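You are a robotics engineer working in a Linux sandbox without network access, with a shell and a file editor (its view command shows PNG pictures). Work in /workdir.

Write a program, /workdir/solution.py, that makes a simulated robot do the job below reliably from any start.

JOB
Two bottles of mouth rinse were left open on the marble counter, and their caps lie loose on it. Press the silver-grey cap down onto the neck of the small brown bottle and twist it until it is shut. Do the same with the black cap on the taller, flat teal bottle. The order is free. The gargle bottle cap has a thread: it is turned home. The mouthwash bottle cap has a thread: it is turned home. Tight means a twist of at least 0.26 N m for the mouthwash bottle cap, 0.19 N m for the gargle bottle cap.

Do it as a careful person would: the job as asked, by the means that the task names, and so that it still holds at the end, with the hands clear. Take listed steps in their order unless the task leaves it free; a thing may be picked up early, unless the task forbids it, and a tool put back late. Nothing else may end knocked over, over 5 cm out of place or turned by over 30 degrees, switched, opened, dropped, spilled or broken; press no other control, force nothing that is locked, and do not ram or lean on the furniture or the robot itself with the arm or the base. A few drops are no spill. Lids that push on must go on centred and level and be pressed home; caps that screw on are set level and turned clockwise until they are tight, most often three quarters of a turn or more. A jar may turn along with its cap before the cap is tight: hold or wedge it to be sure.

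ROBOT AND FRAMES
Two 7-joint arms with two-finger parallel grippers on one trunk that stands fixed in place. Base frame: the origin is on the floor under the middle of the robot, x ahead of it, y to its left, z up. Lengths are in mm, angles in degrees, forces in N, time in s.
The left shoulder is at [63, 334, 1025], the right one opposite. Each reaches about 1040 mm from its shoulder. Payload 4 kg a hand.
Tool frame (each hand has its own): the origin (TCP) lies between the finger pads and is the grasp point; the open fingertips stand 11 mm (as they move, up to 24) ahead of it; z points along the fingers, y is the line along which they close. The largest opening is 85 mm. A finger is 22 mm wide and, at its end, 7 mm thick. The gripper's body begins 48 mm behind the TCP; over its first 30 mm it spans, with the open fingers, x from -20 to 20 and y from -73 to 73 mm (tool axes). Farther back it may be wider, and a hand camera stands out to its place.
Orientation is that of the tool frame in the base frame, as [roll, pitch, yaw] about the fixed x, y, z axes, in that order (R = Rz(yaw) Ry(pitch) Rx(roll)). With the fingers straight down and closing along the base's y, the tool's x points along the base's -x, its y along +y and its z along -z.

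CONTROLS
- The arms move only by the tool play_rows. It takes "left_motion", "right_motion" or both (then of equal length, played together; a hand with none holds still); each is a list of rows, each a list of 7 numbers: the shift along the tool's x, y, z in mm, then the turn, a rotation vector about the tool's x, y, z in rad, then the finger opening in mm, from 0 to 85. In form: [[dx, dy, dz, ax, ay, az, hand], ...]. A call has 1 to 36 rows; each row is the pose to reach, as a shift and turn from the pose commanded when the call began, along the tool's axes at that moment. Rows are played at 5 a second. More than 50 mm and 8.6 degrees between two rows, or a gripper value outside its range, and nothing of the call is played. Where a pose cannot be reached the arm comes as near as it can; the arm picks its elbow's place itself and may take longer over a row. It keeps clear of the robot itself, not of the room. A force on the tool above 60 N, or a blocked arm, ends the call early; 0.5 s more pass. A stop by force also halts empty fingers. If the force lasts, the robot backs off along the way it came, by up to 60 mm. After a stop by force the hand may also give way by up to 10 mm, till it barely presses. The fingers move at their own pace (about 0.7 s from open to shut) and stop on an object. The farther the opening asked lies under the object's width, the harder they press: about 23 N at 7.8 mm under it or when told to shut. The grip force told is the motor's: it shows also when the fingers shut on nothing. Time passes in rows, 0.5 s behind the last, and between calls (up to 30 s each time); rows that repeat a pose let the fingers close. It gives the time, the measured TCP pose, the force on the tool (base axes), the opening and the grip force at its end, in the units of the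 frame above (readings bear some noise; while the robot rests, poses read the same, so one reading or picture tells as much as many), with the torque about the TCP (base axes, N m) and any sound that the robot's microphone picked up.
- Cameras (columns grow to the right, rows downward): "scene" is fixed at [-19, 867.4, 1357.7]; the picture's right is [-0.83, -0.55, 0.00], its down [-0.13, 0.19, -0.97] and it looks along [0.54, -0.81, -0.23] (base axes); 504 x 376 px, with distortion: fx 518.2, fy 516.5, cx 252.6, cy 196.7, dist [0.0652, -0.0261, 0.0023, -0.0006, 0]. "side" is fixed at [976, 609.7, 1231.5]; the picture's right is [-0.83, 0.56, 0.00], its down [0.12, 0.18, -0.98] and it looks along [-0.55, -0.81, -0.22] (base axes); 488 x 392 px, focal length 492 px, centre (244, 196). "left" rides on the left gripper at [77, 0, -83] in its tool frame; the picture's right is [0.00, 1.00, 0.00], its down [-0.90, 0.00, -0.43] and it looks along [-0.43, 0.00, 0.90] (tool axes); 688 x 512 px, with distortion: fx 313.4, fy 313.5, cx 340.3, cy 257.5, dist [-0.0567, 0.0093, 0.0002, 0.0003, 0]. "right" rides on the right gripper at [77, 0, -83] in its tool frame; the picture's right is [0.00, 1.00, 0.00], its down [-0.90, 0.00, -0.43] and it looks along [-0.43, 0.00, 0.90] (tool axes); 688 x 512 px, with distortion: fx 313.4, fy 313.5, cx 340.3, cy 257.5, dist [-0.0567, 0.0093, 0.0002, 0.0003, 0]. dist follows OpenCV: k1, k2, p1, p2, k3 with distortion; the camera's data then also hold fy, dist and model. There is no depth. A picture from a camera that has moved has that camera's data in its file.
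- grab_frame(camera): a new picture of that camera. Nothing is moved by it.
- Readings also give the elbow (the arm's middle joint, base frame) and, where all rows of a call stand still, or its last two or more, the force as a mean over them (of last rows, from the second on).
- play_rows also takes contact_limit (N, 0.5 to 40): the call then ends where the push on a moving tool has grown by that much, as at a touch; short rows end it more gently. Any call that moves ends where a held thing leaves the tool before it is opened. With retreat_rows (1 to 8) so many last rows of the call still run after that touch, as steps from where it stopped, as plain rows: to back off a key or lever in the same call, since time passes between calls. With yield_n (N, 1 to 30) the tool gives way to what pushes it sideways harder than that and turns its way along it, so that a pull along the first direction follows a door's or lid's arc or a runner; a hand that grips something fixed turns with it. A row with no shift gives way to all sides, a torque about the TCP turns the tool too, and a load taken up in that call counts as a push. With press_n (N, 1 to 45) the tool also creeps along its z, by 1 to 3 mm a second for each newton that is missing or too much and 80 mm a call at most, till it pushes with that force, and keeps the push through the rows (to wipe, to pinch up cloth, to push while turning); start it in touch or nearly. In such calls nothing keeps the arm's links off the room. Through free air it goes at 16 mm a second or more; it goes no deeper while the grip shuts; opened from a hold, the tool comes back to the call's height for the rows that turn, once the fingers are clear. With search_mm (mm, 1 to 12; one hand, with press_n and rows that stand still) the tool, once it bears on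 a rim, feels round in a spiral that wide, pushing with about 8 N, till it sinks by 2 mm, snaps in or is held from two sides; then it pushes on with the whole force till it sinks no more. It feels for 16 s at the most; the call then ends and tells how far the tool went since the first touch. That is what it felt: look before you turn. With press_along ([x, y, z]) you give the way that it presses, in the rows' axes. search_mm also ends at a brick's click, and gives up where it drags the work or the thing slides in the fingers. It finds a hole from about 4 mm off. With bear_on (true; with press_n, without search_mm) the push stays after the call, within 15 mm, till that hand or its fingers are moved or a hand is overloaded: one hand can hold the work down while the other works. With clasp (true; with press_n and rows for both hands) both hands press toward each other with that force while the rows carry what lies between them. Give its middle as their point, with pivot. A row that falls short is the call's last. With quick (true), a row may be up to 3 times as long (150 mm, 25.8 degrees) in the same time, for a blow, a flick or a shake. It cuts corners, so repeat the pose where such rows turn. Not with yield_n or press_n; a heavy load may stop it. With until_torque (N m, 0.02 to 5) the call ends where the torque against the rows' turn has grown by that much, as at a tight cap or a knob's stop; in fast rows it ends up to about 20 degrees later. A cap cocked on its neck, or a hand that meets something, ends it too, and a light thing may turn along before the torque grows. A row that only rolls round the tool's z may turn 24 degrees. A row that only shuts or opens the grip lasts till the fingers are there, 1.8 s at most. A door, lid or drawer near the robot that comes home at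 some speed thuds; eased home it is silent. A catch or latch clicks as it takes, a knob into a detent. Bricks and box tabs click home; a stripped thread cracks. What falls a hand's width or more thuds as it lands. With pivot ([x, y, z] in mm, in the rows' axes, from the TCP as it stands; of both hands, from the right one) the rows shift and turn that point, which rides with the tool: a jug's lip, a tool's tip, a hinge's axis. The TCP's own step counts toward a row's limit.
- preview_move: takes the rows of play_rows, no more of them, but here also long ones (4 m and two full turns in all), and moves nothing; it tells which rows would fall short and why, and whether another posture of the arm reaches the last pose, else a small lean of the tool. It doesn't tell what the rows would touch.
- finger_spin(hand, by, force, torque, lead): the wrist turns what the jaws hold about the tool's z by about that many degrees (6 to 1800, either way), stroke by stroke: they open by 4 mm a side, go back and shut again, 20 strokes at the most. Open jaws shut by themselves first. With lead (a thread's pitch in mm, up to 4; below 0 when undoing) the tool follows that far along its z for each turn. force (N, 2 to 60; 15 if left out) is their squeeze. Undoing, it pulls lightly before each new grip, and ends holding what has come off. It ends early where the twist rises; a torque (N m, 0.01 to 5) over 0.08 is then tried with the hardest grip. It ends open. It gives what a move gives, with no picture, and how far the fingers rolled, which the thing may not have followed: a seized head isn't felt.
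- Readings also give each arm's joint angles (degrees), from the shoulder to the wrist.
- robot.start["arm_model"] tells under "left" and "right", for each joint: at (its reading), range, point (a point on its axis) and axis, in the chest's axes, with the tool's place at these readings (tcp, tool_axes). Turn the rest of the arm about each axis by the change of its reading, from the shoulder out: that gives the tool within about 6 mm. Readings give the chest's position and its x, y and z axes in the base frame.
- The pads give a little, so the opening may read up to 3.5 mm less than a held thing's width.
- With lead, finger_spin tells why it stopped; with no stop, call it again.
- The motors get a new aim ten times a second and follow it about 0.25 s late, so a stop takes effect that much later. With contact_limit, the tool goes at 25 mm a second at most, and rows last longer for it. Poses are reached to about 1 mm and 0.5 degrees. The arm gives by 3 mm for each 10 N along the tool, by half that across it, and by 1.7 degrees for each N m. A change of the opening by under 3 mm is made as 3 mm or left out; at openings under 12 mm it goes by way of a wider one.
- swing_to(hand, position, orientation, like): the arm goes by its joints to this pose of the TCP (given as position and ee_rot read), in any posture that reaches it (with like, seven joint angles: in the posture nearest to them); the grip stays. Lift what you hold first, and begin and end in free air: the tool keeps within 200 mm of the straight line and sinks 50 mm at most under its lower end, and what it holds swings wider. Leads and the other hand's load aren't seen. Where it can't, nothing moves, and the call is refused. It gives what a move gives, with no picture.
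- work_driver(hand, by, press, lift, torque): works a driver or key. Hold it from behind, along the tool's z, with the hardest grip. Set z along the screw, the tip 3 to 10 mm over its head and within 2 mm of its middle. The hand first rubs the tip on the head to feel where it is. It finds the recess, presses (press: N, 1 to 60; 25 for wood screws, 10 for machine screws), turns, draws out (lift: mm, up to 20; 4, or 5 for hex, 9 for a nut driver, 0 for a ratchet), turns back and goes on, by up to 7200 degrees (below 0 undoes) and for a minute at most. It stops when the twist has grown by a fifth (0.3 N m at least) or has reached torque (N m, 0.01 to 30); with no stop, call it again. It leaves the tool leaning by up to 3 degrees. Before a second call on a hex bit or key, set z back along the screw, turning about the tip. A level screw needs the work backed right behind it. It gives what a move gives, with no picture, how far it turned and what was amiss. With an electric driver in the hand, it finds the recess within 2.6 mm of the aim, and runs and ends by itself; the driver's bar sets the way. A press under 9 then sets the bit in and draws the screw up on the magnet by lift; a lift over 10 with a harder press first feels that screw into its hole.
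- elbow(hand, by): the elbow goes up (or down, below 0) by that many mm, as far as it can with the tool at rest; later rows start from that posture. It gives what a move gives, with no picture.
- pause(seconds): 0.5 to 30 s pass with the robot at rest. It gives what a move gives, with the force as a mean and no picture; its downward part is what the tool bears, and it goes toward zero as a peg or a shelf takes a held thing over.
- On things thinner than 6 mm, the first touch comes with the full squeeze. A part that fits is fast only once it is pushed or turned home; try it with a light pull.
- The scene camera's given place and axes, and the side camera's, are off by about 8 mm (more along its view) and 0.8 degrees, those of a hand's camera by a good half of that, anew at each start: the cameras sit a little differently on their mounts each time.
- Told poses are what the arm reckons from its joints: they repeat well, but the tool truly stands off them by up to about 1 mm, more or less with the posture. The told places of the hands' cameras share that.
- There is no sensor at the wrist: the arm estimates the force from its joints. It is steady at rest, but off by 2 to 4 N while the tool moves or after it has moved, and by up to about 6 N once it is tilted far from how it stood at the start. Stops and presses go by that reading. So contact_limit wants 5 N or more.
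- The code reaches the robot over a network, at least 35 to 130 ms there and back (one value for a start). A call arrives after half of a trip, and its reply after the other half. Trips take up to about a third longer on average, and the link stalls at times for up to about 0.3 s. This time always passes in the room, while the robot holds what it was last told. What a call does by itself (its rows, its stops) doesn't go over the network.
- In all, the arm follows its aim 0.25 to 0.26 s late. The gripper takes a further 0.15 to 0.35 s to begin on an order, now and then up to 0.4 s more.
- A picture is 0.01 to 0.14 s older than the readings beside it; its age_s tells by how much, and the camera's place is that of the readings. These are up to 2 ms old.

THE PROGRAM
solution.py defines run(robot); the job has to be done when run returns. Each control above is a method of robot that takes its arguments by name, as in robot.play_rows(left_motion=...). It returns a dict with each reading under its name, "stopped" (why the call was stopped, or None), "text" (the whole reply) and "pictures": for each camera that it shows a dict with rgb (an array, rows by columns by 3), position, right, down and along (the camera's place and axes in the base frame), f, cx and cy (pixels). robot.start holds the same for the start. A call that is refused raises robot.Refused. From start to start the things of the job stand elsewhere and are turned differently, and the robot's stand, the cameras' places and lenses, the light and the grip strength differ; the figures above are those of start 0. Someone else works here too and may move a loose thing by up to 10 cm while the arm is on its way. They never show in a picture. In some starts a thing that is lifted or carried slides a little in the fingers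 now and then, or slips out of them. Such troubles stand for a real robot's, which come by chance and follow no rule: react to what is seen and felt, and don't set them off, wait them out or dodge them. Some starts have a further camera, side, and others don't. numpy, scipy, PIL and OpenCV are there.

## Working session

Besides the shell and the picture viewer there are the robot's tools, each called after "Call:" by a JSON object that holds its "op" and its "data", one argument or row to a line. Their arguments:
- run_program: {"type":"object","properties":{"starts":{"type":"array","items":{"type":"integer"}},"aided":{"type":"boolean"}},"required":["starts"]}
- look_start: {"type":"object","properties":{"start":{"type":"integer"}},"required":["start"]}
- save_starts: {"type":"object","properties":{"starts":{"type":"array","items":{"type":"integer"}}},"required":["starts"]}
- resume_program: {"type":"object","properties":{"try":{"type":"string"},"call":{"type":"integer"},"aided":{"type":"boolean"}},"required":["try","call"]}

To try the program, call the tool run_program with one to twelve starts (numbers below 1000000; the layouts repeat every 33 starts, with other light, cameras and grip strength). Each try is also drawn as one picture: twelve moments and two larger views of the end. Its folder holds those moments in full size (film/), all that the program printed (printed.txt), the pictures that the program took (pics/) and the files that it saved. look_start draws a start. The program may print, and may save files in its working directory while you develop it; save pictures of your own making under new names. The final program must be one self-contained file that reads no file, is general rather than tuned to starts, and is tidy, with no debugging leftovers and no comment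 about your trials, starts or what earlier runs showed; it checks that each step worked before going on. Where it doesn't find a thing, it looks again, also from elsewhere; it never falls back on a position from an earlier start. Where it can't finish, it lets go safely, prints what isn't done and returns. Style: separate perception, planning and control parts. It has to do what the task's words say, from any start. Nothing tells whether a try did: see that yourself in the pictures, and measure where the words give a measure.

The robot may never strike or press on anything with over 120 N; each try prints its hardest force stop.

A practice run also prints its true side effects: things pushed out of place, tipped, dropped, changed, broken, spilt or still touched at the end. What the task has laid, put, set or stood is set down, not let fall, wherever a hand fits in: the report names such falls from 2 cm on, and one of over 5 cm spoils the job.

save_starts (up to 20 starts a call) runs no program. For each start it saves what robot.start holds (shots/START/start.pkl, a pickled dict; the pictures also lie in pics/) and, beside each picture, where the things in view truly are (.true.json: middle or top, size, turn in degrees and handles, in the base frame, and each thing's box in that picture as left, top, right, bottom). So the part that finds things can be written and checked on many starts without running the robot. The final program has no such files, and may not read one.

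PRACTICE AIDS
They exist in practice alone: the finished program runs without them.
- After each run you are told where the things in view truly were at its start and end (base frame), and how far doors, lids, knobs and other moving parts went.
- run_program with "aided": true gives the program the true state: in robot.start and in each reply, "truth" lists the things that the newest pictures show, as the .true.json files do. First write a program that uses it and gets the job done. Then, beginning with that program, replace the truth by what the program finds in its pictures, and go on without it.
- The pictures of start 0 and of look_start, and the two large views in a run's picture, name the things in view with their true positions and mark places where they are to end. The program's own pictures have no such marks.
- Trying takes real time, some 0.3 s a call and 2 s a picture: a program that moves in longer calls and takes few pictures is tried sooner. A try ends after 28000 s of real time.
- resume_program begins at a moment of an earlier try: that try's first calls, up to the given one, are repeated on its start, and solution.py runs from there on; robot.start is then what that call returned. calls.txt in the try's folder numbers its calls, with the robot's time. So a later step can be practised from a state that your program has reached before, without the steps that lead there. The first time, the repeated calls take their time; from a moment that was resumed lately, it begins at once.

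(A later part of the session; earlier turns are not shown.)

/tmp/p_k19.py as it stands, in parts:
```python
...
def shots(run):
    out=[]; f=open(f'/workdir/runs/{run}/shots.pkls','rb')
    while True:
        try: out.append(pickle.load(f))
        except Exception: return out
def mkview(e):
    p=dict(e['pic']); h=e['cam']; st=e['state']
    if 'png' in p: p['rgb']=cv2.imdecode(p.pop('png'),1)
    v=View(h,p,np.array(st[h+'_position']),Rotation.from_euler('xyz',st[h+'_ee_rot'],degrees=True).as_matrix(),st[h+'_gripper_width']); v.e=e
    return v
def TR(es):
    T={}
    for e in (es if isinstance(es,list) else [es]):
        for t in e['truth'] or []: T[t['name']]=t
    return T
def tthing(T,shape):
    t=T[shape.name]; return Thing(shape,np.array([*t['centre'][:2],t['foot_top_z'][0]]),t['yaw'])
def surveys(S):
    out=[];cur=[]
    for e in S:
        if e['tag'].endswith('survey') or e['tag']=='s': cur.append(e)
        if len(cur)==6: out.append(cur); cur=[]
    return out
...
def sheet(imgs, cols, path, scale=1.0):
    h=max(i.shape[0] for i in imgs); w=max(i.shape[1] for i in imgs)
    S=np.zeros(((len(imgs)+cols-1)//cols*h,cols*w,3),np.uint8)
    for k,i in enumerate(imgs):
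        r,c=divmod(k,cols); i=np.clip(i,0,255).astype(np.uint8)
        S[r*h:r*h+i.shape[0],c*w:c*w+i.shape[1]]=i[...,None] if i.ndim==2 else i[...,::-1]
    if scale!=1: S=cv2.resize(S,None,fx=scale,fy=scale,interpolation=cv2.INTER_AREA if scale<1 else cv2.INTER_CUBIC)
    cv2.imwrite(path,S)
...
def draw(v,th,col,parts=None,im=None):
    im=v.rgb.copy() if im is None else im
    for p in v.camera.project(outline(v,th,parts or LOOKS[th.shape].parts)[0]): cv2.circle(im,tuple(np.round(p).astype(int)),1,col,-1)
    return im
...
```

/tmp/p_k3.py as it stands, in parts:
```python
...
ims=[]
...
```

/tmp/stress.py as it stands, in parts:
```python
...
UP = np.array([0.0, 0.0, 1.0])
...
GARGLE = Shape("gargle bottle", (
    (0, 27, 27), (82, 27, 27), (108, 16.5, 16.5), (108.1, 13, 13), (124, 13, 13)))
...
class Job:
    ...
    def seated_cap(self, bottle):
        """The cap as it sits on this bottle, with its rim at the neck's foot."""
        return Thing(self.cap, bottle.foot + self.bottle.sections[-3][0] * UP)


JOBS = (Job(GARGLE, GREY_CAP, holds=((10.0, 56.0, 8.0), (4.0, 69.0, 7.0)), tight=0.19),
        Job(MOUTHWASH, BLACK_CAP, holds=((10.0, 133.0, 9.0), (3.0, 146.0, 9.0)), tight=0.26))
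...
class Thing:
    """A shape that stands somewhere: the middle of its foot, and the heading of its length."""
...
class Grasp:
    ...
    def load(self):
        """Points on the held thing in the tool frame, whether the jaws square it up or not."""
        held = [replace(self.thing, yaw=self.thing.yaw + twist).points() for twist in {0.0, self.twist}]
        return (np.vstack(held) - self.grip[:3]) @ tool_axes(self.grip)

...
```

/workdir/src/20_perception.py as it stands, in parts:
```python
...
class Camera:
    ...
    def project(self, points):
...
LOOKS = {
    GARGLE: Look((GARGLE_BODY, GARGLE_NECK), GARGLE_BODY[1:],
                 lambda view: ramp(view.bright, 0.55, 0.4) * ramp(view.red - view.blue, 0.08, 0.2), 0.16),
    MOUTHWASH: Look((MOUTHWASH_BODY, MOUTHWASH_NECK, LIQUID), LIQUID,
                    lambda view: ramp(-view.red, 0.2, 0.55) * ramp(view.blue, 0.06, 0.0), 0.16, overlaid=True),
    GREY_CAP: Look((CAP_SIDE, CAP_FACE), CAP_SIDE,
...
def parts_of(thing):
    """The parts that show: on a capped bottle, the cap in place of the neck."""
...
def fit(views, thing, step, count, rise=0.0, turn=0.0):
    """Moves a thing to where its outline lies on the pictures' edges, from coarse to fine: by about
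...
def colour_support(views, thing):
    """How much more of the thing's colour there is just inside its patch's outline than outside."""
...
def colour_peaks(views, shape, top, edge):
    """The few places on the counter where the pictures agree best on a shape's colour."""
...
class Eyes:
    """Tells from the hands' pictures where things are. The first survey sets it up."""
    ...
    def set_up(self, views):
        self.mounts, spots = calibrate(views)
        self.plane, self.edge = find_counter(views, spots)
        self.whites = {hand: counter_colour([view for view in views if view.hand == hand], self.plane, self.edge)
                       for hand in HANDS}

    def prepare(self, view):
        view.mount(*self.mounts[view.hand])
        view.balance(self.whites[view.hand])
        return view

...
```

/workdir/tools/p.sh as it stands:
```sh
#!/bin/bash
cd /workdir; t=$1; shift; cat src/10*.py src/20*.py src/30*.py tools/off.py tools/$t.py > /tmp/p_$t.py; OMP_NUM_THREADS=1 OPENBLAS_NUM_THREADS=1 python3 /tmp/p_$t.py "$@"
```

```bash
cd /workdir; sed -n 185,320p runs/021_start13/log.txt | cut -c1-200
```

```text
200 survey PIC left g[787,108,904]y124t0 m[802,-58,945]y47t0 gC[787,108,968]y-63t0 mC[662,-59,860]y179t0
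201 354s survey l  p [ 589.4  199.6 1170.8] F [ 0.6 -0.3 -1. ] Mz -0.09 -0.2 oy -89.9 w 85.1 j [-35  25 -72  75  29  68  -9] 
203 survey PIC left g[787,108,904]y124t0 m[802,-58,945]y47t0 gC[787,108,968]y-63t0 mC[662,-59,860]y179t0
204 357s survey l  p [ 689.6  229.9 1145. ] F [ 0.3  1.7 -0.3] Mz -0.21 -0.24 oy -89.9 w 85.1 j [-34  40 -73  66  34  63   8] 
206 survey PIC left g[787,108,904]y124t0 m[802,-58,945]y47t0 gC[787,108,968]y-63t0 mC[662,-59,860]y179t0
207 362s survey/swing l  p [ 499.8  320.  1180.6] F [ 0.5  1.1 -1.3] Mz -0.16 -0.09 oy -89.9 w 85.1 j [ -9 -10  -9 104  -2  46   1] 
208 365s survey r  p [ 520.8  -59.1 1150.5] F [ 0.3 -2.6  0.9] Mz 0.14 -0.13 oy -90.0 w 85.1 j [ 21  17 -40  85  53  72 -84] 
210 survey PIC right g[787,108,904]y124t0 m[802,-58,945]y47t0 mC[662,-59,860]y179t0 gC[787,108,968]y-63t0
211 369s survey r  p [ 589.5 -200.6 1170.2] F [ 1.6  1.9 -0.6] Mz -0.18 -0.1 oy -90.0 w 85.1 j [-35  26 -73  75  29  68  -9] 
213 survey PIC right g[787,108,904]y124t0 m[802,-58,945]y47t0 mC[662,-59,860]y179t0 gC[787,108,968]y-63t0
214 372s survey r  p [ 690.6 -229.4 1144.5] F [ 1.2 -0.3  0.1] Mz -0.03 -0.07 oy -90.0 w 85.1 j [-33  40 -73  66  34  63   7] 
216 survey PIC right g[787,108,904]y124t0 m[802,-58,945]y47t0 mC[662,-59,860]y179t0 gC[787,108,968]y-63t0
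217 376s survey/swing r  p [ 499.6 -320.5 1180.2] F [ 1.  -0.9 -0.1] Mz -0.13 -0.04 oy -90.0 w 85.1 j [-10 -10  -9 104  -2  46   1] 
    world 849.9 620.0 g+[787.9 107.7]0 m[802.5 -58. ]48 mC[663. -59.]-0
218 389s hold_at_station/take/approach/swing l  p [ 619.9  269.4 1170. ] F [ 1.4  1.6 -0.8] Mz -0.42 -0.04 oy -90.1 w 85.1 j [ -6   6  -3 129  31 -38 -22] 
219 389s hold_at_station/take/approach/set_fingers l  p [ 620.   269.7 1170.3] F [ 1.2  1.5 -0.9] Mz -0.39 -0.05 oy -90.1 w 85.1 j [ -6   6  -3 128  31 -38 -22] 
220 393s hold_at_station/take/approach l  p [ 713.6  -82.3 1141.8] F [-0.2 -1.6 -0.1] Mz 0.16 -0.17 oy -90.1 w 85.1 j [ 54  56  -2  46 -96 -78  80] ['left hand out of reach, approached as far as the a
221 394s hold_at_station/take/approach l  p [ 713.7  -82.1 1142.5] F [-0.2 -1.4 -0.2] Mz 0.11 -0.16 oy -90.1 w 85.1 j [ 54  56  -2  46 -96 -78  80] ['left hand out of reach, approached as far as the a
>>> the left hand fell short of its aim by 18 mm; letting go and looking again
222 395s let_go/withdraw/set_fingers l  p [ 713.7  -82.1 1142.5] F [-0.5 -1.3  0. ] Mz 0.08 -0.16 oy -90.1 w 85.1 j [ 54  56  -2  46 -96 -78  80] 
223 399s let_go/withdraw l  p [ 620.5  270.6 1169.8] F [ 1.5  1.1 -0.2] Mz -0.29 -0.17 oy -90.1 w 85.1 j [-35   8 -34 128  27 -36 -15] 
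224 404s let_go/withdraw/swing l  p [ 499.4  320.2 1180.8] F [ 0.   0.  -0.3] Mz 0.05 -0.19 oy -90.1 w 85.1 j [ -4 -10  -5 104   0  46  -1] 
225 405s let_go/withdraw/set_fingers l  p [ 499.6  320.3 1180.7] F [-0.1  0.2 -0.3] Mz 0.03 -0.18 oy -90.1 w 85.1 j [ -4 -10  -5 104   0  46  -1] 
226 406s let_go/withdraw/swing r  p [ 499.7 -320.2 1180.3] F [ 2.1  0.2 -0.3] Mz -0.2 0.04 oy -90.0 w 85.1 j [-10 -10  -9 104  -2  46   1] 
227 406s let_go/withdraw/set_fingers r  p [ 499.7 -320.2 1180.3] F [ 2.2  0.  -0.4] Mz -0.18 0.04 oy -90.0 w 85.1 j [-10 -10  -9 104  -2  46   1] 
228 408s survey l  p [ 539.7  149.3 1134.8] F [ 1.   0.8 -0.4] Mz -0.08 -0.21 oy -90.1 w 85.1 j [ -1  -1 -29 111  34  25 -44] 
230 survey PIC left g[787,108,904]y124t0 m[802,-58,945]y47t0 gC[787,108,968]y-63t0 mC[662,-59,860]y179t0
231 412s survey l  p [ 640.6  109.8 1149.9] F [-0.5  0.8  0.2] Mz -0.08 -0.07 oy -90.1 w 85.1 j [ 11  29 -29  57  29  76 -37] 
233 survey PIC left g[787,108,904]y124t0 m[802,-58,945]y47t0 gC[787,108,968]y-63t0 mC[662,-59,860]y179t0
234 416s survey l  p [ 659.6  290.2 1148.4] F [ 0.8  0.2 -0.7] Mz -0.16 -0.01 oy -90.1 w 85.1 j [-43  41 -65  61   5  71  53] 
236 survey PIC left g[787,108,904]y124t0 m[802,-58,945]y47t0 gC[787,108,968]y-63t0 mC[662,-59,860]y179t0
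237 421s survey/swing l  p [ 500.   320.4 1180.5] F [ 0.2  0.7 -1. ] Mz -0.09 -0.15 oy -90.1 w 85.1 j [ -9 -10  -9 104  -2  46   1] 
238 423s survey r  p [ 540.4 -149.6 1134.8] F [ 1.1 -0.2  0. ] Mz -0.06 -0.05 oy -89.9 w 85.1 j [ -8   0 -36 111  34  25 -44] 
240 survey PIC right g[787,108,904]y124t0 m[802,-58,945]y47t0 mC[662,-59,860]y179t0 gC[787,108,968]y-63t0
241 426s survey r  p [ 639.4 -109.7 1150.3] F [ 0.3 -1.6  0.9] Mz 0.11 -0.12 oy -89.9 w 85.1 j [  8  30 -36  58  32  77 -39] 
243 survey PIC right g[787,108,904]y124t0 m[802,-58,945]y47t0 mC[662,-59,860]y179t0 gC[787,108,968]y-63t0
244 431s survey r  p [ 660.7 -289.6 1150.5] F [1.1 1.9 0.8] Mz -0.06 -0.21 oy -89.9 w 85.1 j [-44  44 -72  60  13  73  49] 
246 survey PIC right g[787,108,904]y124t0 m[802,-58,945]y47t0 mC[662,-59,860]y179t0 gC[787,108,968]y-63t0
247 436s survey/swing r  p [ 499.7 -320.4 1180.1] F [3.2 0.9 1.8] Mz -0.31 -0.11 oy -89.9 w 85.1 j [ -9 -10  -9 104  -2  46   1] 
    world 849.9 620.0 m[802.8 -58. ]48 mC[663.  -59.2]-0
>>> the gargle bottle doesn't show; letting go and looking again
248 441s let_go/withdraw/swing l  p [ 499.9  320.4 1180.4] F [-0.3  0.7 -1.1] Mz -0.12 -0.32 oy -89.8 w 85.1 j [-10 -10  -9 104  -2  46   1] 
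249 442s let_go/withdraw/set_fingers l  p [ 499.9  320.4 1180.4] F [-0.3  0.5 -1.2] Mz -0.1 -0.32 oy -89.8 w 85.1 j [-10 -10  -9 104  -2  46   1] 
250 443s let_go/withdraw/swing r  p [ 500.  -320.4 1179.9] F [3.3 1.  1.6] Mz -0.31 -0.13 oy -89.9 w 85.1 j [ -9 -10  -9 104  -2  46   1] 
251 444s let_go/withdraw/set_fingers r  p [ 500.  -320.4 1179.9] F [3.3 1.1 1.6] Mz -0.33 -0.11 oy -89.9 w 85.1 j [ -9 -10  -9 104  -2  46   1] 
252 446s survey l  p [ 520.    58.7 1150.7] F [ 0.3  0.6 -0.8] Mz 0.05 -0.34 oy -89.8 w 85.1 j [ 21  17 -40  86  53  72 -84] 
254 survey PIC left g[787,108,904]y124t0 m[802,-58,945]y47t0 gC[787,108,968]y-63t0 mC[662,-59,860]y179t0
255 450s survey l  p [ 589.8  200.8 1170.3] F [0.2 0.5 0.5] Mz 0.0 -0.27 oy -89.8 w 85.1 j [-36  28 -76  75  32  70 -11] 
257 survey PIC left g[787,108,904]y124t0 m[802,-58,945]y47t0 gC[787,108,968]y-63t0 mC[662,-59,860]y179t0
258 453s survey l  p [ 690.6  229.4 1145.1] F [ 0.6  0.9 -1.1] Mz -0.13 -0.21 oy -89.8 w 85.1 j [-34  41 -76  66  38  65   5] 
260 survey PIC left g[787,108,904]y124t0 m[802,-58,945]y47t0 gC[787,108,968]y-63t0 mC[662,-59,860]y179t0
261 458s survey/swing l  p [ 499.3  320.4 1180.6] F [ 0.9  0.6 -0.8] Mz -0.02 -0.13 oy -89.8 w 85.1 j [-10 -10 -10 104  -2  46   1] 
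262 461s survey r  p [ 521.1  -59.3 1150.5] F [ 1.7 -2.6  0.2] Mz 0.18 -0.01 oy -90.1 w 85.1 j [ 19  18 -43  86  54  73 -84] 
264 survey PIC right g[787,108,904]y124t0 m[802,-58,945]y47t0 mC[662,-59,860]y179t0 gC[787,108,968]y-63t0
265 464s survey r  p [ 589.8 -200.6 1170.3] F [ 1.8  2.8 -0.2] Mz -0.26 -0.06 oy -90.1 w 85.1 j [-35  28 -76  74  32  70 -11] 
267 survey PIC right g[787,108,904]y124t0 m[802,-58,945]y47t0 mC[662,-59,860]y179t0 gC[787,108,968]y-63t0
268 467s survey r  p [ 690.1 -229.6 1145. ] F [2.1 1.  1.5] Mz -0.11 -0.08 oy -90.1 w 85.1 j [-34  42 -77  66  38  64   5] 
270 survey PIC right g[787,108,904]y124t0 m[802,-58,945]y47t0 mC[662,-59,860]y179t0 gC[787,108,968]y-63t0
271 472s survey/swing r  p [ 499.6 -319.6 1180.5] F [ 1.5 -1.5  0.1] Mz 0.08 0.01 oy -90.1 w 85.1 j [-10 -10 -10 104  -2  46   1] 
    world 849.9 620.0 g+[788.4 107.7]0 m[802.5 -58.2]48 mC[663.2 -59.2]-0
272 484s hold_at_station/take/approach/swing l  p [ 620.   269.8 1170.8] F [ 0.6  0.2 -1.1] Mz -0.16 0.02 oy -90.1 w 85.1 j [ -7   6  -2 128  32 -38 -23] 
273 484s hold_at_station/take/approach/set_fingers l  p [ 620.   270.1 1170.8] F [ 0.6  0.2 -0.9] Mz -0.16 0.01 oy -90.1 w 85.1 j [ -7   6  -2 128  32 -38 -23] 
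274 488s hold_at_station/take/approach l  p [ 714.9  -81.1 1140.2] F [-0.5  0.  -0.2] Mz -0.16 0.03 oy -90.1 w 85.1 j [ 54  56  -2  46 -96 -78  79] ['left hand out of reach, approached as far as the a
275 489s hold_at_station/take/approach l  p [ 714.8  -81.3 1140.5] F [-0.3 -0.2 -0.3] Mz -0.14 0.02 oy -90.1 w 85.1 j [ 54  56  -2  46 -96 -78  79] ['left hand out of reach, approached as far as the a
>>> the left hand fell short of its aim by 19 mm; letting go and looking again
276 490s let_go/withdraw/set_fingers l  p [ 714.9  -81.3 1140.5] F [-0.4 -0.2 -0.2] Mz -0.14 0.04 oy -90.0 w 85.1 j [ 54  56  -2  46 -96 -78  79] 
277 494s let_go/withdraw l  p [ 619.3  269.6 1171.3] F [ 0.4  1.  -0.8] Mz -0.27 0.03 oy -90.0 w 85.1 j [-34   7 -33 128  27 -36 -15] 
278 500s let_go/withdraw/swing l  p [ 499.8  319.8 1179.9] F [ 0.1  0.8 -1. ] Mz -0.12 -0.01 oy -90.1 w 85.1 j [ -2 -10  -3 104   1  46  -2] 
279 500s let_go/withdraw/set_fingers l  p [ 499.8  319.8 1180.1] F [ 0.1  0.7 -1. ] Mz -0.12 -0.01 oy -90.1 w 85.1 j [ -2 -10  -3 104   1  46  -2] 
280 501s let_go/withdraw/swing r  p [ 499.9 -319.9 1180.1] F [ 1.2 -1.   0.2] Mz 0.01 -0.12 oy -89.9 w 85.1 j [-10 -10  -9 104  -2  46   1] 
281 502s let_go/withdraw/set_fingers r  p [ 499.9 -320.  1180.1] F [ 1.2 -0.9  0.2] Mz -0.02 -0.12 oy -89.9 w 85.1 j [-10 -10  -9 104  -2  46   1] 
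282 504s survey l  p [ 539.9  149.2 1134.3] F [ 0.2 -0.4 -1.4] Mz 0.06 -0.01 oy -90.1 w 85.1 j [  1  -1 -28 112  35  25 -45] 
284 survey PIC left g[787,108,904]y124t0 m[802,-58,945]y47t0 gC[787,108,968]y-63t0 mC[662,-59,860]y179t0
285 508s survey l  p [ 639.9  110.5 1152.2] F [-0.1  0.9 -2.2] Mz 0.02 -0.14 oy -90.1 w 85.1 j [ 12  28 -28  58  28  76 -36] 
287 survey PIC left g[787,108,904]y124t0 m[802,-58,945]y47t0 gC[787,108,968]y-63t0 mC[662,-59,860]y179t0
288 514s survey l  p [ 660.4  289.3 1149.2] F [1.2 0.9 0.1] Mz -0.23 -0.2 oy -90.1 w 85.1 j [-42  40 -63  61   4  71  54] 
290 survey PIC left g[787,108,904]y124t0 m[802,-58,945]y47t0 gC[787,108,968]y-63t0 mC[662,-59,860]y179t0
291 518s survey/swing l  p [ 499.5  320.  1179.9] F [ 0.4  1.1 -2. ] Mz -0.19 -0.04 oy -90.1 w 85.1 j [ -9 -10  -9 104  -2  46   1] 
292 520s survey r  p [ 540.  -149.3 1135.2] F [ 0.6 -1.9  1.5] Mz 0.2 -0.17 oy -90.1 w 85.1 j [ -8  -1 -36 111  34  25 -43] 
294 survey PIC right g[787,108,904]y124t0 m[802,-58,945]y47t0 mC[662,-59,860]y179t0 gC[787,108,968]y-63t0
295 524s survey r  p [ 639.6 -110.1 1149.4] F [ 0.2 -0.1  1.2] Mz -0.17 -0.18 oy -90.2 w 85.1 j [  8  31 -37  57  34  78 -39] 
297 survey PIC right g[787,108,904]y124t0 m[802,-58,945]y47t0 mC[662,-59,860]y179t0 gC[787,108,968]y-63t0
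298 528s survey r  p [ 660.1 -289.4 1149.3] F [ 0.7  1.9 -0.3] Mz -0.19 -0.16 oy -90.2 w 85.1 j [-44  44 -72  61  12  72  49] 
300 survey PIC right g[787,108,904]y124t0 m[802,-58,945]y47t0 mC[662,-59,860]y179t0 gC[787,108,968]y-63t0
301 533s survey/swing r  p [ 500.1 -319.9 1179.9] F [ 1.5 -1.6  1.2] Mz 0.05 -0.17 oy -90.2 w 85.1 j [-10 -10  -9 104  -2  46   1] 
    world 849.9 620.0 m[802.8 -57.8]48 mC[663.2 -59. ]-0
>>> the gargle bottle doesn't show; letting go and looking again
302 539s let_go/withdraw/swing l  p [ 499.7  319.8 1179.8] F [ 0.7  0.9 -1.5] Mz -0.16 0.04 oy -89.9 w 85.1 j [ -9 -10  -9 104  -2  46   1] 
303 539s let_go/withdraw/set_fingers l  p [ 499.7  319.8 1179.8] F [ 0.5  0.8 -1.4] Mz -0.16 0.04 oy -89.9 w 85.1 j [ -9 -10  -9 104  -2  46   1] 
304 540s let_go/withdraw/swing r  p [ 500.1 -320.  1179.7] F [ 1.6 -1.5  1.2] Mz 0.05 -0.18 oy -90.1 w 85.1 j [-10 -10  -9 104  -2  46   1] 
305 541s let_go/withdraw/set_fingers r  p [ 500.1 -320.  1179.7] F [ 1.6 -1.6  1.2] Mz 0.04 -0.17 oy -90.1 w 85.1 j [-10 -10  -9 104  -2  46   1] 
306 544s survey l  p [ 520.7   60.2 1149.6] F [-0.3  0.8 -0.6] Mz -0.13 0.01 oy -89.9 w 85.1 j [ 22  18 -40  85  53  73 -84] 
308 survey PIC left g[787,108,904]y124t0 m[802,-58,945]y47t0 gC[787,108,968]y-63t0 mC[662,-59,860]y179t0
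309 548s survey l  p [ 590.1  199.8 1169.9] F [ 0.9  0.9 -0.2] Mz -0.06 -0.13 oy -89.9 w 85.1 j [-34  25 -72  75  28  68  -8] 
311 survey PIC left g[787,108,904]y124t0 m[802,-58,945]y47t0 gC[787,108,968]y-63t0 mC[662,-59,860]y179t0
312 550s survey l  p [ 690.1  230.2 1144.5] F [ 0.9  1.6 -0.9] Mz -0.19 -0.13 oy -89.9 w 85.1 j [-34  40 -73  66  34  63   8] 
314 survey PIC left g[787,108,904]y124t0 m[802,-58,945]y47t0 gC[787,108,968]y-63t0 mC[662,-59,860]y179t0
315 555s survey/swing l  p [ 499.7  319.8 1180.2] F [-0.4  0.4 -1.3] Mz 0.03 -0.15 oy -89.9 w 85.1 j [-10 -10  -9 104  -2  46   1] 
316 558s survey r  p [ 520.   -59.4 1151.2] F [ 2.2 -1.2  0.3] Mz -0.05 -0.01 oy -90.0 w 85.1 j [ 21  17 -40  86  53  72 -84] 
318 survey PIC right g[787,108,904]y124t0 m[802,-58,945]y47t0 mC[662,-59,860]y179t0 gC[787,108,968]y-63t0
319 562s survey r  p [ 589.7 -200.2 1169.7] F [0.1 0.8 0.3] Mz -0.04 -0.09 oy -90.0 w 85.1 j [-34  25 -71  75  28  68  -8] 
321 survey PIC right g[787,108,904]y124t0 m[802,-58,945]y47t0 mC[662,-59,860]y179t0 gC[787,108,968]y-63t0
322 565s survey r  p [ 690.3 -230.  1144.9] F [ 1.5  2.4 -0.1] Mz -0.21 -0.1 oy -90.0 w 85.1 j [-34  39 -72  66  33  63   8] 
324 survey PIC right g[787,108,904]y124t0 m[802,-58,945]y47t0 mC[662,-59,860]y179t0 gC[787,108,968]y-63t0
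325 570s survey/swing r  p [ 500.2 -320.3 1180.1] F [ 1.8 -1.7  1.2] Mz 0.05 -0.04 oy -90.0 w 85.1 j [-12 -10 -11 104  -2  46   1] 
    world 849.9 620.0 g+[787.9 107.7]0 m[802.5 -58.2]48 mC[663.2 -59.2]-0
326 582s hold_at_station/take/approach/swing l  p [ 620.1  269.5 1169.5] F [ 0.5  2.1 -0.2] Mz -0.46 -0.05 oy -90.1 w 85.1 j [ -6   6  -3 129  31 -38 -22] 
327 582s hold_at_station/take/approach/set_fingers l  p [ 620.1  269.7 1169.8] F [ 0.3  2.1 -0.2] Mz -0.44 -0.06 oy -90.1 w 85.1 j [ -6   6  -3 129  31 -38 -22] 
328 586s hold_at_station/take/approach l  p [ 714.   -83.1 1142.8] F [-0.2 -0.9  0.6] Mz 0.06 0.02 oy -90.1 w 85.1 j [ 54  56  -2  45 -96 -79  80] ['left hand out of reach, approached as far as the ar
329 587s hold_at_station/take/approach l  p [ 714.   -82.9 1142.4] F [-0.3 -1.2  0. ] Mz 0.06 0.04 oy -90.1 w 85.1 j [ 54  56  -2  45 -96 -79  80] ['left hand out of reach, approached as far as the ar
>>> the left hand fell short of its aim by 18 mm; letting go and looking again
330 588s let_go/withdraw/set_fingers l  p [ 714.   -82.8 1142.6] F [-0.2 -1.2  0.1] Mz 0.06 0.06 oy -90.1 w 85.1 j [ 54  56  -2  45 -96 -79  80] 
331 592s let_go/withdraw l  p [ 620.9  270.2 1170.9] F [0.1 1.  0. ] Mz -0.22 -0.09 oy -90.1 w 85.1 j [-36   8 -34 128  28 -36 -16] 
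332 596s let_go/withdraw/swing l  p [ 499.9  319.7 1180. ] F [ 0.5  0.2 -1.2] Mz 0.0 -0.12 oy -90.1 w 85.1 j [ -4 -10  -5 104   0  46  -1] 
333 597s let_go/withdraw/set_fingers l  p [ 500.1  319.8 1179.8] F [ 0.7  0.1 -1. ] Mz 0.01 -0.11 oy -90.1 w 85.1 j [ -4 -10  -5 104   0  46  -1] 
334 598s let_go/withdraw/swing r  p [ 500.  -319.6 1179.9] F [ 2.6  0.6 -0.4] Mz -0.11 0.0 oy -90.0 w 85.1 j [ -9 -10  -9 104  -2  46   0] 
335 599s let_go/withdraw/set_fingers r  p [ 500.  -319.9 1180.1] F [ 2.7  0.7 -0.5] Mz -0.13 0.0 oy -90.0 w 85.1 j [ -9 -10  -9 104  -2  46   0] 
336 602s survey l  p [ 540.1  150.9 1135.8] F [ 0.   0.4 -0.8] Mz -0.07 -0.13 oy -90.1 w 85.1 j [ -2  -1 -30 112  35  25 -44] 
338 survey PIC left g[787,108,904]y124t0 m[802,-58,945]y47t0 gC[787,108,968]y-63t0 mC[662,-59,860]y179t0
339 605s survey l  p [ 639.5  109.1 1149.9] F [ 0.9  0.5 -1.3] Mz 0.0 -0.1 oy -90.1 w 85.1 j [ 11  29 -30  58  29  76 -37] 
341 survey PIC left g[787,108,904]y124t0 m[802,-58,945]y47t0 gC[787,108,968]y-63t0 mC[662,-59,860]y179t0
342 610s survey l  p [ 659.8  289.5 1149.5] F [0.4 1.7 0.5] Mz -0.19 0.08 oy -90.1 w 85.1 j [-43  41 -65  61   6  71  53] 
344 survey PIC left g[787,108,904]y124t0 m[802,-58,945]y47t0 gC[787,108,968]y-63t0 mC[662,-59,860]y179t0
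345 615s survey/swing l  p [ 500.   320.4 1180. ] F [-0.1 -0.7 -1. ] Mz 0.04 -0.04 oy -90.1 w 85.1 j [-10 -10  -9 104  -2  46   1] 
346 617s survey r  p [ 539.8 -149.1 1135. ] F [ 1.7 -1.   0.2] Mz 0.02 0.08 oy -89.9 w 85.1 j [ -7  -1 -35 111  34  24 -44] 
348 survey PIC right g[787,108,904]y124t0 m[802,-58,945]y47t0 mC[662,-59,860]y179t0 gC[787,108,968]y-63t0
349 620s survey r  p [ 639.1 -110.  1149.9] F [1.8 0.3 0.6] Mz -0.18 0.07 oy -89.9 w 85.1 j [  8  30 -37  58  34  77 -39] 
351 survey PIC right g[787,108,904]y124t0 m[802,-58,945]y47t0 mC[662,-59,860]y179t0 gC[787,108,968]y-63t0
352 625s survey r  p [ 659.7 -290.7 1149.7] F [ 1.8  2.2 -0.6] Mz 0.02 0.01 oy -89.9 w 85.1 j [-44  44 -72  61  12  72  49] 
354 survey PIC right g[787,108,904]y124t0 m[802,-58,945]y47t0 mC[662,-59,860]y179t0 gC[787,108,968]y-63t0
355 630s survey/swing r  p [ 499.9 -319.7 1180. ] F [ 1.8  0.  -1.1] Mz -0.07 -0.02 oy -89.9 w 85.1 j [ -9 -10  -9 104  -2  46   1] 
    world 849.9 620.0 m[802.5 -57.8]48 mC[663. -59.]-0
>>> the gargle bottle doesn't show; letting go and looking again
356 636s let_go/withdraw/swing l  p [ 500.   320.  1180.1] F [-0.2 -0.1 -0.7] Mz -0.01 -0.08 oy -90.0 w 85.1 j [-10 -10 -10 104  -2  46   1] 
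357 636s let_go/withdraw/set_fingers l  p [ 500.   320.  1180.1] F [-0.3 -0.1 -0.5] Mz -0.01 -0.06 oy -90.0 w 85.1 j [-10 -10 -10 104  -2  46   1] 
358 637s let_go/withdraw/swing r  p [ 500.1 -319.6 1179.8] F [ 1.9  0.  -1. ] Mz -0.07 -0.02 oy -89.9 w 85.1 j [ -9 -10  -9 104  -2  46   1] 
```

```bash
cd /workdir; sed -n 200,202p runs/021_start13/log.txt | cut -c100-600; python3 - <<'E'
import pickle
s=pickle.load(open('shots/0/start.pkl','rb'))
for h in ('left',):
    m=s['arm_model'][h]
    print(m.keys() if isinstance(m,dict) else type(m))
    print(m)
E
sed -n 345,375p runs/021_start13/log.txt | cut -c1-220
```

```text
z -0.39 -0.05 oy -90.1 w 85.1 j [ -6   6  -3 128  31 -38 -22] 
 oy -90.1 w 85.1 j [ 54  56  -2  46 -96 -78  80] ['left hand out of reach, approached as far as the arm can: row 12 (row 12: the arm would meet the other arm; short by 12.0 mm and 1.0 degrees)']
 oy -90.1 w 85.1 j [ 54  56  -2  46 -96 -78  80] ['left hand out of reach, approached as far as the arm can: row 1 (row 1: the arm would meet the other arm; short by 9.0 mm and 1.0 degrees)']
dict_keys(['at', 'range', 'point', 'axis', 'slides', 'tcp', 'tool_axes'])
{'at': [33.57, 5.36, 0.18, 74.29, -0.02, 100.3, 146.6], 'range': [[-175.0, 175.0], [-126.0, 126.0], [-175.0, 175.0], [2.0, 145.0], [-175.0, 175.0], [-117.0, 117.0], [-175.0, 175.0]], 'point': [[60.0, 330.0, -128.4], [63.0, 334.5, 0.0], [82.9, 328.9, 209.5], [95.7, 312.7, 418.9], [263.4, 194.6, 456.4], [350.3, 137.1, 475.4], [350.3, 136.8, 308.0]], 'axis': [[0.0, 0.0, -1.0], [0.553, 0.8332, 0.0], [0.0778, -0.0517, 0.9956], [0.5504, 0.8349, 0.0003], [0.8213, -0.5415, 0.1797], [0.5504, 0.8349, -0.0001], [0.0007, -0.0005, -1.0]], 'slides': [False, False, False, False, False, False, False], 'tcp': [350.4, 136.7, 165.9], 'tool_axes': [[-1.0, 0.0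, -0.0007], [0.0, 1.0, -0.0005], [0.0007, -0.0005, -1.0]]}
388 686s shift/take/approach r {'contact_limit': 14.0} p [ 740.  -126.3 1061.8] F [0.8 1.1 1.9] Mz -0.05 0.02 oy -90.2 w 85.1 j [ -7  37  -8  97  72 -46 -43] 
390 shift/take/approach PIC right g[787,108,904]y124t0 m[802,-58,945]y47t0 mC[662,-59,860]y179t0 gC[787,108,968]y-63t0
    track mouthwash bottle moved [-0.8  0.   0. ] 0.0 err [-0.2  0.  -0.1] e 0.57 c 0.66
391 691s shift/take/approach r {'contact_limit': 14.0} p [ 739.4 -124.7 1024.9] F [1.6 2.9 2.4] Mz -0.25 0.03 oy -90.2 w 85.1 j [ -7  41  -8  99  68 -48 -36] 
393 shift/take/aim PIC right g[787,108,904]y124t0 m[802,-58,945]y47t0 mC[662,-59,860]y179t0 gC[787,108,968]y-63t0
    track mouthwash bottle moved [-1.5 -0.6  0. ] 0.0 err [-1.  -0.6 -0.1] e 0.59 c 0.75
394 695s shift/take r {'contact_limit': 14.0} p [ 767.3  -95.4 1008.2] F [1.8 2.4 2.2] Mz -0.11 0.02 oy -90.2 w 85.1 j [ -4  45  -9  94  66 -45 -35] 
396 shift/take/aim PIC right g[787,108,904]y124t0 m[802,-58,945]y47t0 mC[662,-59,860]y179t0 gC[787,108,968]y-63t0
    track mouthwash bottle moved [ 0.  -0.2  0. ] 1.0 err [-1.  -0.9 -0.1] e 0.57 c 0.62
397 699s shift/take r {'contact_limit': 14.0} p [795.  -66.5 992.6] F [1.2 1.1 2.7] Mz -0.04 0.04 oy -90.2 w 85.1 j [  0  50  -8  86  66 -43 -38] 
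399 shift/take/aim PIC right g[787,108,904]y124t0 m[802,-58,945]y47t0 gC[787,108,968]y-63t0 mC[662,-59,860]y179t0
    track mouthwash bottle moved [ 1.   0.8 -0.8] -0.5 err [ 0.  -0.1 -0.8] e 0.57 c 0.70
400 705s shift/take/close_on r  p [795.5 -64.7 991.7] F [1.2 1.4 1.1] Mz -0.05 0.02 oy -90.2 w 85.1 j [  0  50  -8  87  65 -43 -37] 
401 707s shift/take/close_on/grip/set_fingers r  p [795.5 -64.9 991.8] F [2.  0.3 2.3] Mz 0.01 0.01 oy -90.2 w 41.6 j [  0  50  -8  87  64 -43 -36] 
402 709s shift/bring/carry r  p [ 795.5  -65.6 1005.2] F [ 0.5  2.4 -3.1] Mz -0.21 0.01 oy -90.2 w 41.6 j [  0  48  -8  87  66 -42 -38] 
403 713s shift/bring/carry r  p [ 770.9  -57.9 1005.5] F [ 1.2 -1.5 -3.1] Mz -0.03 0.01 oy -90.2 w 41.6 j [ 60  52  38  90 -78 -28  32] 
404 715s shift/bring/set_down r {'contact_limit': 10.0} p [770.7 -57.7 991.9] F [ 0.8 -0.6  0.7] Mz -0.1 0.0 oy -90.2 w 41.6 j [ 60  53  38  90 -76 -28  29] 
405 716s shift/bring/set_down/set_fingers r  p [770.8 -57.7 992.4] F [ 1.9 -0.7  4. ] Mz -0.12 0.01 oy -90.2 w 50.9 j [ 60  53  38  90 -76 -28  29] 
406 717s shift/bring/set_down r  p [770.7 -57.7 991.8] F [ 1.9 -0.7  4. ] Mz -0.11 0.01 oy -90.2 w 50.9 j [ 60  53  38  90 -76 -28  29] 
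407 719s shift/withdraw/set_fingers r  p [770.7 -57.7 991.9] F [ 1.9 -0.7  4. ] Mz -0.13 0.01 oy -90.2 w 84.8 j [ 60  53  38  90 -76 -28  29] 
408 722s shift/withdraw r  p [ 690.   -43.8 1023.9] F [ 4.2 -1.7  1. ] Mz -0.08 -0.01 oy -90.2 w 84.8 j [ 69  45  38 100 -80 -34  32] 
409 723s shift/withdraw r  p [ 689.6  -43.4 1139.1] F [ 1.4 -1.6  2.1] Mz -0.02 0.0 oy -90.2 w 84.8 j [ 69  33  38  93 -97 -35  61] 
410 726s shift/withdraw r  p [ 620.5 -270.  1171. ] F [ 1.2 -0.3  0.2] Mz -0.02 0.03 oy -90.2 w 84.8 j [ -5   6   0 128  33 -38 -23] 
411 731s shift/withdraw/swing r  p [ 499.8 -320.  1179.7] F [ 4.2 -1.4 -0.7] Mz -0.02 0.01 oy -90.2 w 84.8 j [ -8 -10  -8 104  -1  46   0] 
412 732s shift/withdraw/set_fingers r  p [ 499.7 -319.9 1179.8] F [ 4.2 -1.3 -0.5] Mz -0.03 0.01 oy -90.2 w 84.8 j [ -8 -10  -8 104  -1  46   0] 
413 735s survey l  p [ 521.    60.2 1149.7] F [ 0.7 -0.3 -1.6] Mz 0.05 -0.04 oy -90.2 w 85.1 j [ 21  18 -41  86  54  73 -84] 
415 survey PIC left g[787,108,904]y124t0 m[779,-60,945]y-10t0 gC[787,108,968]y-63t0 mC[662,-59,860]y179t0
416 739s survey l  p [ 590.1  199.7 1170.5] F [-0.7  1.9 -0.9] Mz -0.04 -0.09 oy -90.2 w 85.1 j [-34  26 -72  75  29  69  -9] 
418 survey PIC left g[787,108,904]y124t0 m[779,-60,945]y-10t0 gC[787,108,968]y-63t0 mC[662,-59,860]y179t0
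419 742s survey l  p [ 690.2  230.7 1144.7] F [-0.4  0.7 -0.2] Mz -0.02 -0.09 oy -90.2 w 85.1 j [-34  40 -73  67  34  62   7] 
421 survey PIC left g[787,108,904]y124t0 m[779,-60,945]y-10t0 gC[787,108,968]y-63t0 mC[662,-59,860]y179t0
```

```bash
cd /workdir; cat tools/off.py; cat tools/k14.py; cat tools/k13.py; cat tools/k16.py; cat tools/k19.py
```

```text
# offline helpers, appended after the sources
import pickle,sys,time,glob,os
np.set_printoptions(precision=2,suppress=True,linewidth=200)
def shots(run):
    out=[]; f=open(f'/workdir/runs/{run}/shots.pkls','rb')
    while True:
        try: out.append(pickle.load(f))
        except Exception: return out
def mkview(e):
    p=dict(e['pic']); h=e['cam']; st=e['state']
    if 'png' in p: p['rgb']=cv2.imdecode(p.pop('png'),1)
    v=View(h,p,np.array(st[h+'_position']),Rotation.from_euler('xyz',st[h+'_ee_rot'],degrees=True).as_matrix(),st[h+'_gripper_width']); v.e=e
    return v
def TR(es):
    T={}
    for e in (es if isinstance(es,list) else [es]):
        for t in e['truth'] or []: T[t['name']]=t
    return T
def tthing(T,shape):
    t=T[shape.name]; return Thing(shape,np.array([*t['centre'][:2],t['foot_top_z'][0]]),t['yaw'])
def surveys(S):
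    out=[];cur=[]
    for e in S:
        if e['tag'].endswith('survey') or e['tag']=='s': cur.append(e)
        if len(cur)==6: out.append(cur); cur=[]
    return out
def load_run(run):
    return pickle.load(open(f'/workdir/runs/{run}/shots.pkl','rb')) if run.startswith('010') else shots(run)
RUNS=['010_start2','010_start5','010_start16','010_start18','011_start1']+[f'012_start{s}' for s in (0,3,4,6,7,8,9)]
def sheet(imgs, cols, path, scale=1.0):
    h=max(i.shape[0] for i in imgs); w=max(i.shape[1] for i in imgs)
    S=np.zeros(((len(imgs)+cols-1)//cols*h,cols*w,3),np.uint8)
    for k,i in enumerate(imgs):
        r,c=divmod(k,cols); i=np.clip(i,0,255).astype(np.uint8)
        S[r*h:r*h+i.shape[0],c*w:c*w+i.shape[1]]=i[...,None] if i.ndim==2 else i[...,::-1]
    if scale!=1: S=cv2.resize(S,None,fx=scale,fy=scale,interpolation=cv2.INTER_AREA if scale<1 else cv2.INTER_CUBIC)
    cv2.imwrite(path,S)
FULL=['011_start1']+[f'012_start{s}' for s in (3,4,6,7,8,9)]
def aims(S):
    """(index, shape, stage) of the aim pictures"""
    out=[]; i=0
    while i<len(S):
        if S[i]['tag'].endswith('aim'):
            j=i
            while j+1<len(S) and S[j+1]['tag']==S[i]['tag'] and S[j+1]['cam']==S[i]['cam']: j+=1
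            T=TR(S[max(0,j-12):j+1]); p=np.array(S[j]['state'][S[j]['cam']+'_position'])
            sh=min([s for s in LOOKS if s.name in T],key=lambda s:tthing(T,s).distance(p))
            if j-i==3 or 'take' not in S[i]['tag']: out+=[(k,sh,k-i if 'take' in S[i]['tag'] else 4) for k in range(i,j+1)]
            i=j
        i+=1
    return out
def ready(e,cal):
    v=mkview(e); v.mount(*cal[0][v.hand]); v.balance(cal[3][v.hand]); return v
def draw(v,th,col,parts=None,im=None):
    im=v.rgb.copy() if im is None else im
    for p in v.camera.project(outline(v,th,parts or LOOKS[th.shape].parts)[0]): cv2.circle(im,tuple(np.round(p).astype(int)),1,col,-1)
    return im
def centres(S):
    out=[]
    for i,e in enumerate(S):
        if e['tag'].endswith('centre_cap'):
            T=TR(e); p=np.array(e['state'][e['cam']+'_position'])
            job=min([j for j in JOBS if j.bottle.name in T],key=lambda j:tthing(T,j.bottle).distance(p)); out.append((i,job))
    return out
M={}
for run in ['010_start2','010_start5','012_start0','012_start3','012_start6','012_start7']:
    S=surveys(load_run(run))[0]; t=time.time(); E=Eyes(); w=E.survey([mkview(e) for e in S],None); T=TR(S)
    print(run,w.top,w.edge,E.flanks,[(th.foot-tthing(T,s).foot).round(1) for s,th in w.things.items()],f'{time.time()-t:.0f}s',flush=True)
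    M[run]=(w.edge,w.top,T['mouthwash bottle cap']['centre'][1]+170,w.clutter.corner,w.clutter.heights)
pickle.dump(M,open('tools/maps.pkl','wb'))
C=pickle.load(open('/tmp/cal.pkl','rb'))
for run in FULL:
    m,top,edge,W=C[run]
    for k,S in enumerate(surveys(load_run(run))):
        T=TR(S); V=[ready(e,C[run]) for e in S]; out=[]
        for job in JOBS:
            tb=tthing(T,job.bottle); capped=T[job.cap.name]['foot_top_z'][0]>900
            best=max((fit(V,Thing(job.bottle,f),12,turn=90)[0] for f in colour_peaks(V,job.bottle,top,edge)),key=lambda t:colour_support(V,t))
            cs=colour_support(V,job.seated_cap(best))
            b2,s2=fit(V,replace(best,capped=True),4,turn=10); b1,s1=fit(V,best,4,turn=10)
            loose=[colour_support(V,fit(V,Thing(job.cap,f),12)[0]) for f in colour_peaks(V,job.cap,top,edge)]
            out.append(f"{job.bottle.name[:3]} {int(capped)} d{np.linalg.norm((b1.foot-tb.foot)[:2]):.1f}/{np.linalg.norm((b2.foot-tb.foot)[:2]):.1f} e{s1:.2f}/{s2:.2f} c{colour_support(V,best):.2f} cap{cs:.2f} loose{np.round(loose,2)}")
        print(run[4:],k,*out,flush=True)
run=sys.argv[1]; ns=eval(sys.argv[2]); shape={'g':GARGLE,'m':MOUTHWASH,'gC':GREY_CAP,'mC':BLACK_CAP}[sys.argv[3]]
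S=shots(run); E=Eyes(); E.set_up([mkview(e) for e in surveys(S)[0]])
T={}; ims=[]
for e in S:
    T.update(TR(e))
    if e['n'] in ns:
        v=E.prepare(mkview(e)); th=tthing(T,shape)
        if shape not in CAPS: th=replace(th,capped=T[shape.name+' cap']['centre'][2]>900)
        for reach in (20.,4.):
            s,sc=fit([v],th,reach,0,turn=10.)
            print(e['n'],reach,f"e {sc:.2f} c {colour_support([v],s):.2f} c0 {colour_support([v],th):.2f}",s.foot-th.foot,s.yaw-th.yaw)
            if reach==20: im=draw(v,s,(255,0,0),parts_of(s))
        ims+= [im, np.dstack([v.tints[shape]*255]*3)]
sheet(ims,2,'/workdir/view/a.png')
NAMES={s.name:s for s in LOOKS}
rows=[r for f in sorted(glob.glob('/workdir/runs/*/tracks.pkl')) for r in pickle.load(open(f,'rb'))]
half=int(sys.argv[1]); rng=np.random.default_rng(1); res=[]
for run,e,cal,name,foot,yaw,capped,close in rows[half::2]:
    E=Eyes(); E.mounts,E.whites=cal; v=E.prepare(mkview(e)); th=Thing(NAMES[name],foot,yaw,capped)
    if v.sees(solid(th,LOOKS[th.shape].patch)).mean()<0.5 or 'neck' in e['tag'] or 'eck/take' in e['tag']: continue
    rise = 4.0 if close and th.shape not in CAPS else 0.0
    for off in (2,5,12):
        st=replace(th,foot=th.foot+off*level(rng.uniform(0,360))+(0,0,rng.uniform(-1,1)),yaw=th.yaw+rng.uniform(-4,4))
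        c=[]
        for step,count in ((4.,5),(1.6,12),(1.3,3)):
            s,sc=fit([v],st,step,count,rise,10.)
            c.append((sc,colour_support([v],s),np.linalg.norm((s.foot-st.foot)[:2]),np.linalg.norm((s.foot-th.foot)[:2])))
        res.append((run,e['n'],name,close,off,np.array(c)))
pickle.dump(res,open(f'/tmp/cands{half}.pkl','wb'))
```

```bash
cd /workdir; cat > tools/k20.py <<'E'
run=sys.argv[1]; S=shots(run); SV=surveys(S); E=Eyes(); E.set_up([mkview(e) for e in SV[0]])
for k in eval(sys.argv[2]):
    V=[E.prepare(mkview(e)) for e in SV[k]]; T=TR(SV[k])
    for job in JOBS:
        tb=tthing(T,job.bottle)
        for foot in colour_peaks(V,job.bottle,E.plane,E.edge):
            out=[]
            for capped in (False,True):
                th,sc=fit(V,Thing(job.bottle,foot,capped=capped),4.0,3,turn=90.)
                out.append(f"d {np.linalg.norm((th.foot-tb.foot)[:2]):.1f} e {sc:.2f} c {colour_support(V,th):.2f} cap {colour_support(V,job.seated_cap(th)):.2f}")
            print(k,job.bottle.name[:3],(foot-tb.foot)[:2],*out,sep=' | ')
    if len(sys.argv)>3:
        tb=replace(tthing(T,GARGLE),capped=True); ims=[]
        for v in V:
            c=np.round(v.camera.project(tb.foot+60*UP)).astype(int); c=np.clip(c,90,[688-90,512-90])
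            im=draw(v,tb,(255,0,0),parts_of(tb)); 
            ims.append(v.rgb[c[1]-90:c[1]+90,c[0]-90:c[0]+90])
        for v in V:
            c=np.round(v.camera.project(tb.foot+60*UP)).astype(int); c=np.clip(c,90,[688-90,512-90])
            ims.append(draw(v,tb,(255,0,0),[LOOKS[GARGLE].patch],np.dstack([v.tints[GARGLE]*255]*3).copy())[c[1]-90:c[1]+90,c[0]-90:c[0]+90])
        sheet(ims,6,'/workdir/view/a.png',1.5)
E
tools/p.sh k20 021_start13 '[0,1,2,3]'; tools/p.sh k20 021_start13 '[2]' 1
```

```text
0 | gar | [-5. -2.] | d 1.0 e 0.55 c 0.48 cap -0.04 | d 1.2 e 0.45 c 0.46 cap -0.04
0 | mou | [ 3. -2.] | d 0.8 e 0.58 c 0.77 cap -0.01 | d 1.7 e 0.53 c 0.76 cap -0.00
1 | gar | [-22.  -8.] | d 31.8 e 0.26 c 0.16 cap -0.09 | d 1.3 e 0.48 c 0.34 cap 0.87
1 | gar | [ 73. 152.] | d 147.8 e 0.26 c 0.01 cap 0.03 | d 146.5 e 0.25 c 0.00 cap -0.01
1 | gar | [ -77. -348.] | d 365.6 e 0.22 c -0.00 cap -0.02 | d 346.2 e 0.21 c 0.02 cap 0.02
1 | mou | [ 3. -2.] | d 0.8 e 0.58 c 0.77 cap -0.00 | d 1.5 e 0.54 c 0.76 cap -0.00
2 | gar | [-22.  -8.] | d 1.2 e 0.39 c 0.36 cap 0.86 | d 1.3 e 0.48 c 0.36 cap 0.86
2 | mou | [ 3. -2.] | d 0.6 e 0.58 c 0.80 cap 0.02 | d 0.8 e 0.53 c 0.80 cap 0.02
3 | gar | [-22.  -8.] | d 1.1 e 0.40 c 0.33 cap 0.84 | d 1.0 e 0.49 c 0.35 cap 0.85
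3 | mou | [ 3. -2.] | d 0.5 e 0.58 c 0.80 cap 0.00 | d 0.5 e 0.54 c 0.80 cap 0.00
2 | gar | [-22.  -8.] | d 1.2 e 0.39 c 0.36 cap 0.86 | d 1.3 e 0.48 c 0.36 cap 0.86
2 | mou | [ 3. -2.] | d 0.6 e 0.58 c 0.80 cap 0.02 | d 0.8 e 0.53 c 0.80 cap 0.02
```

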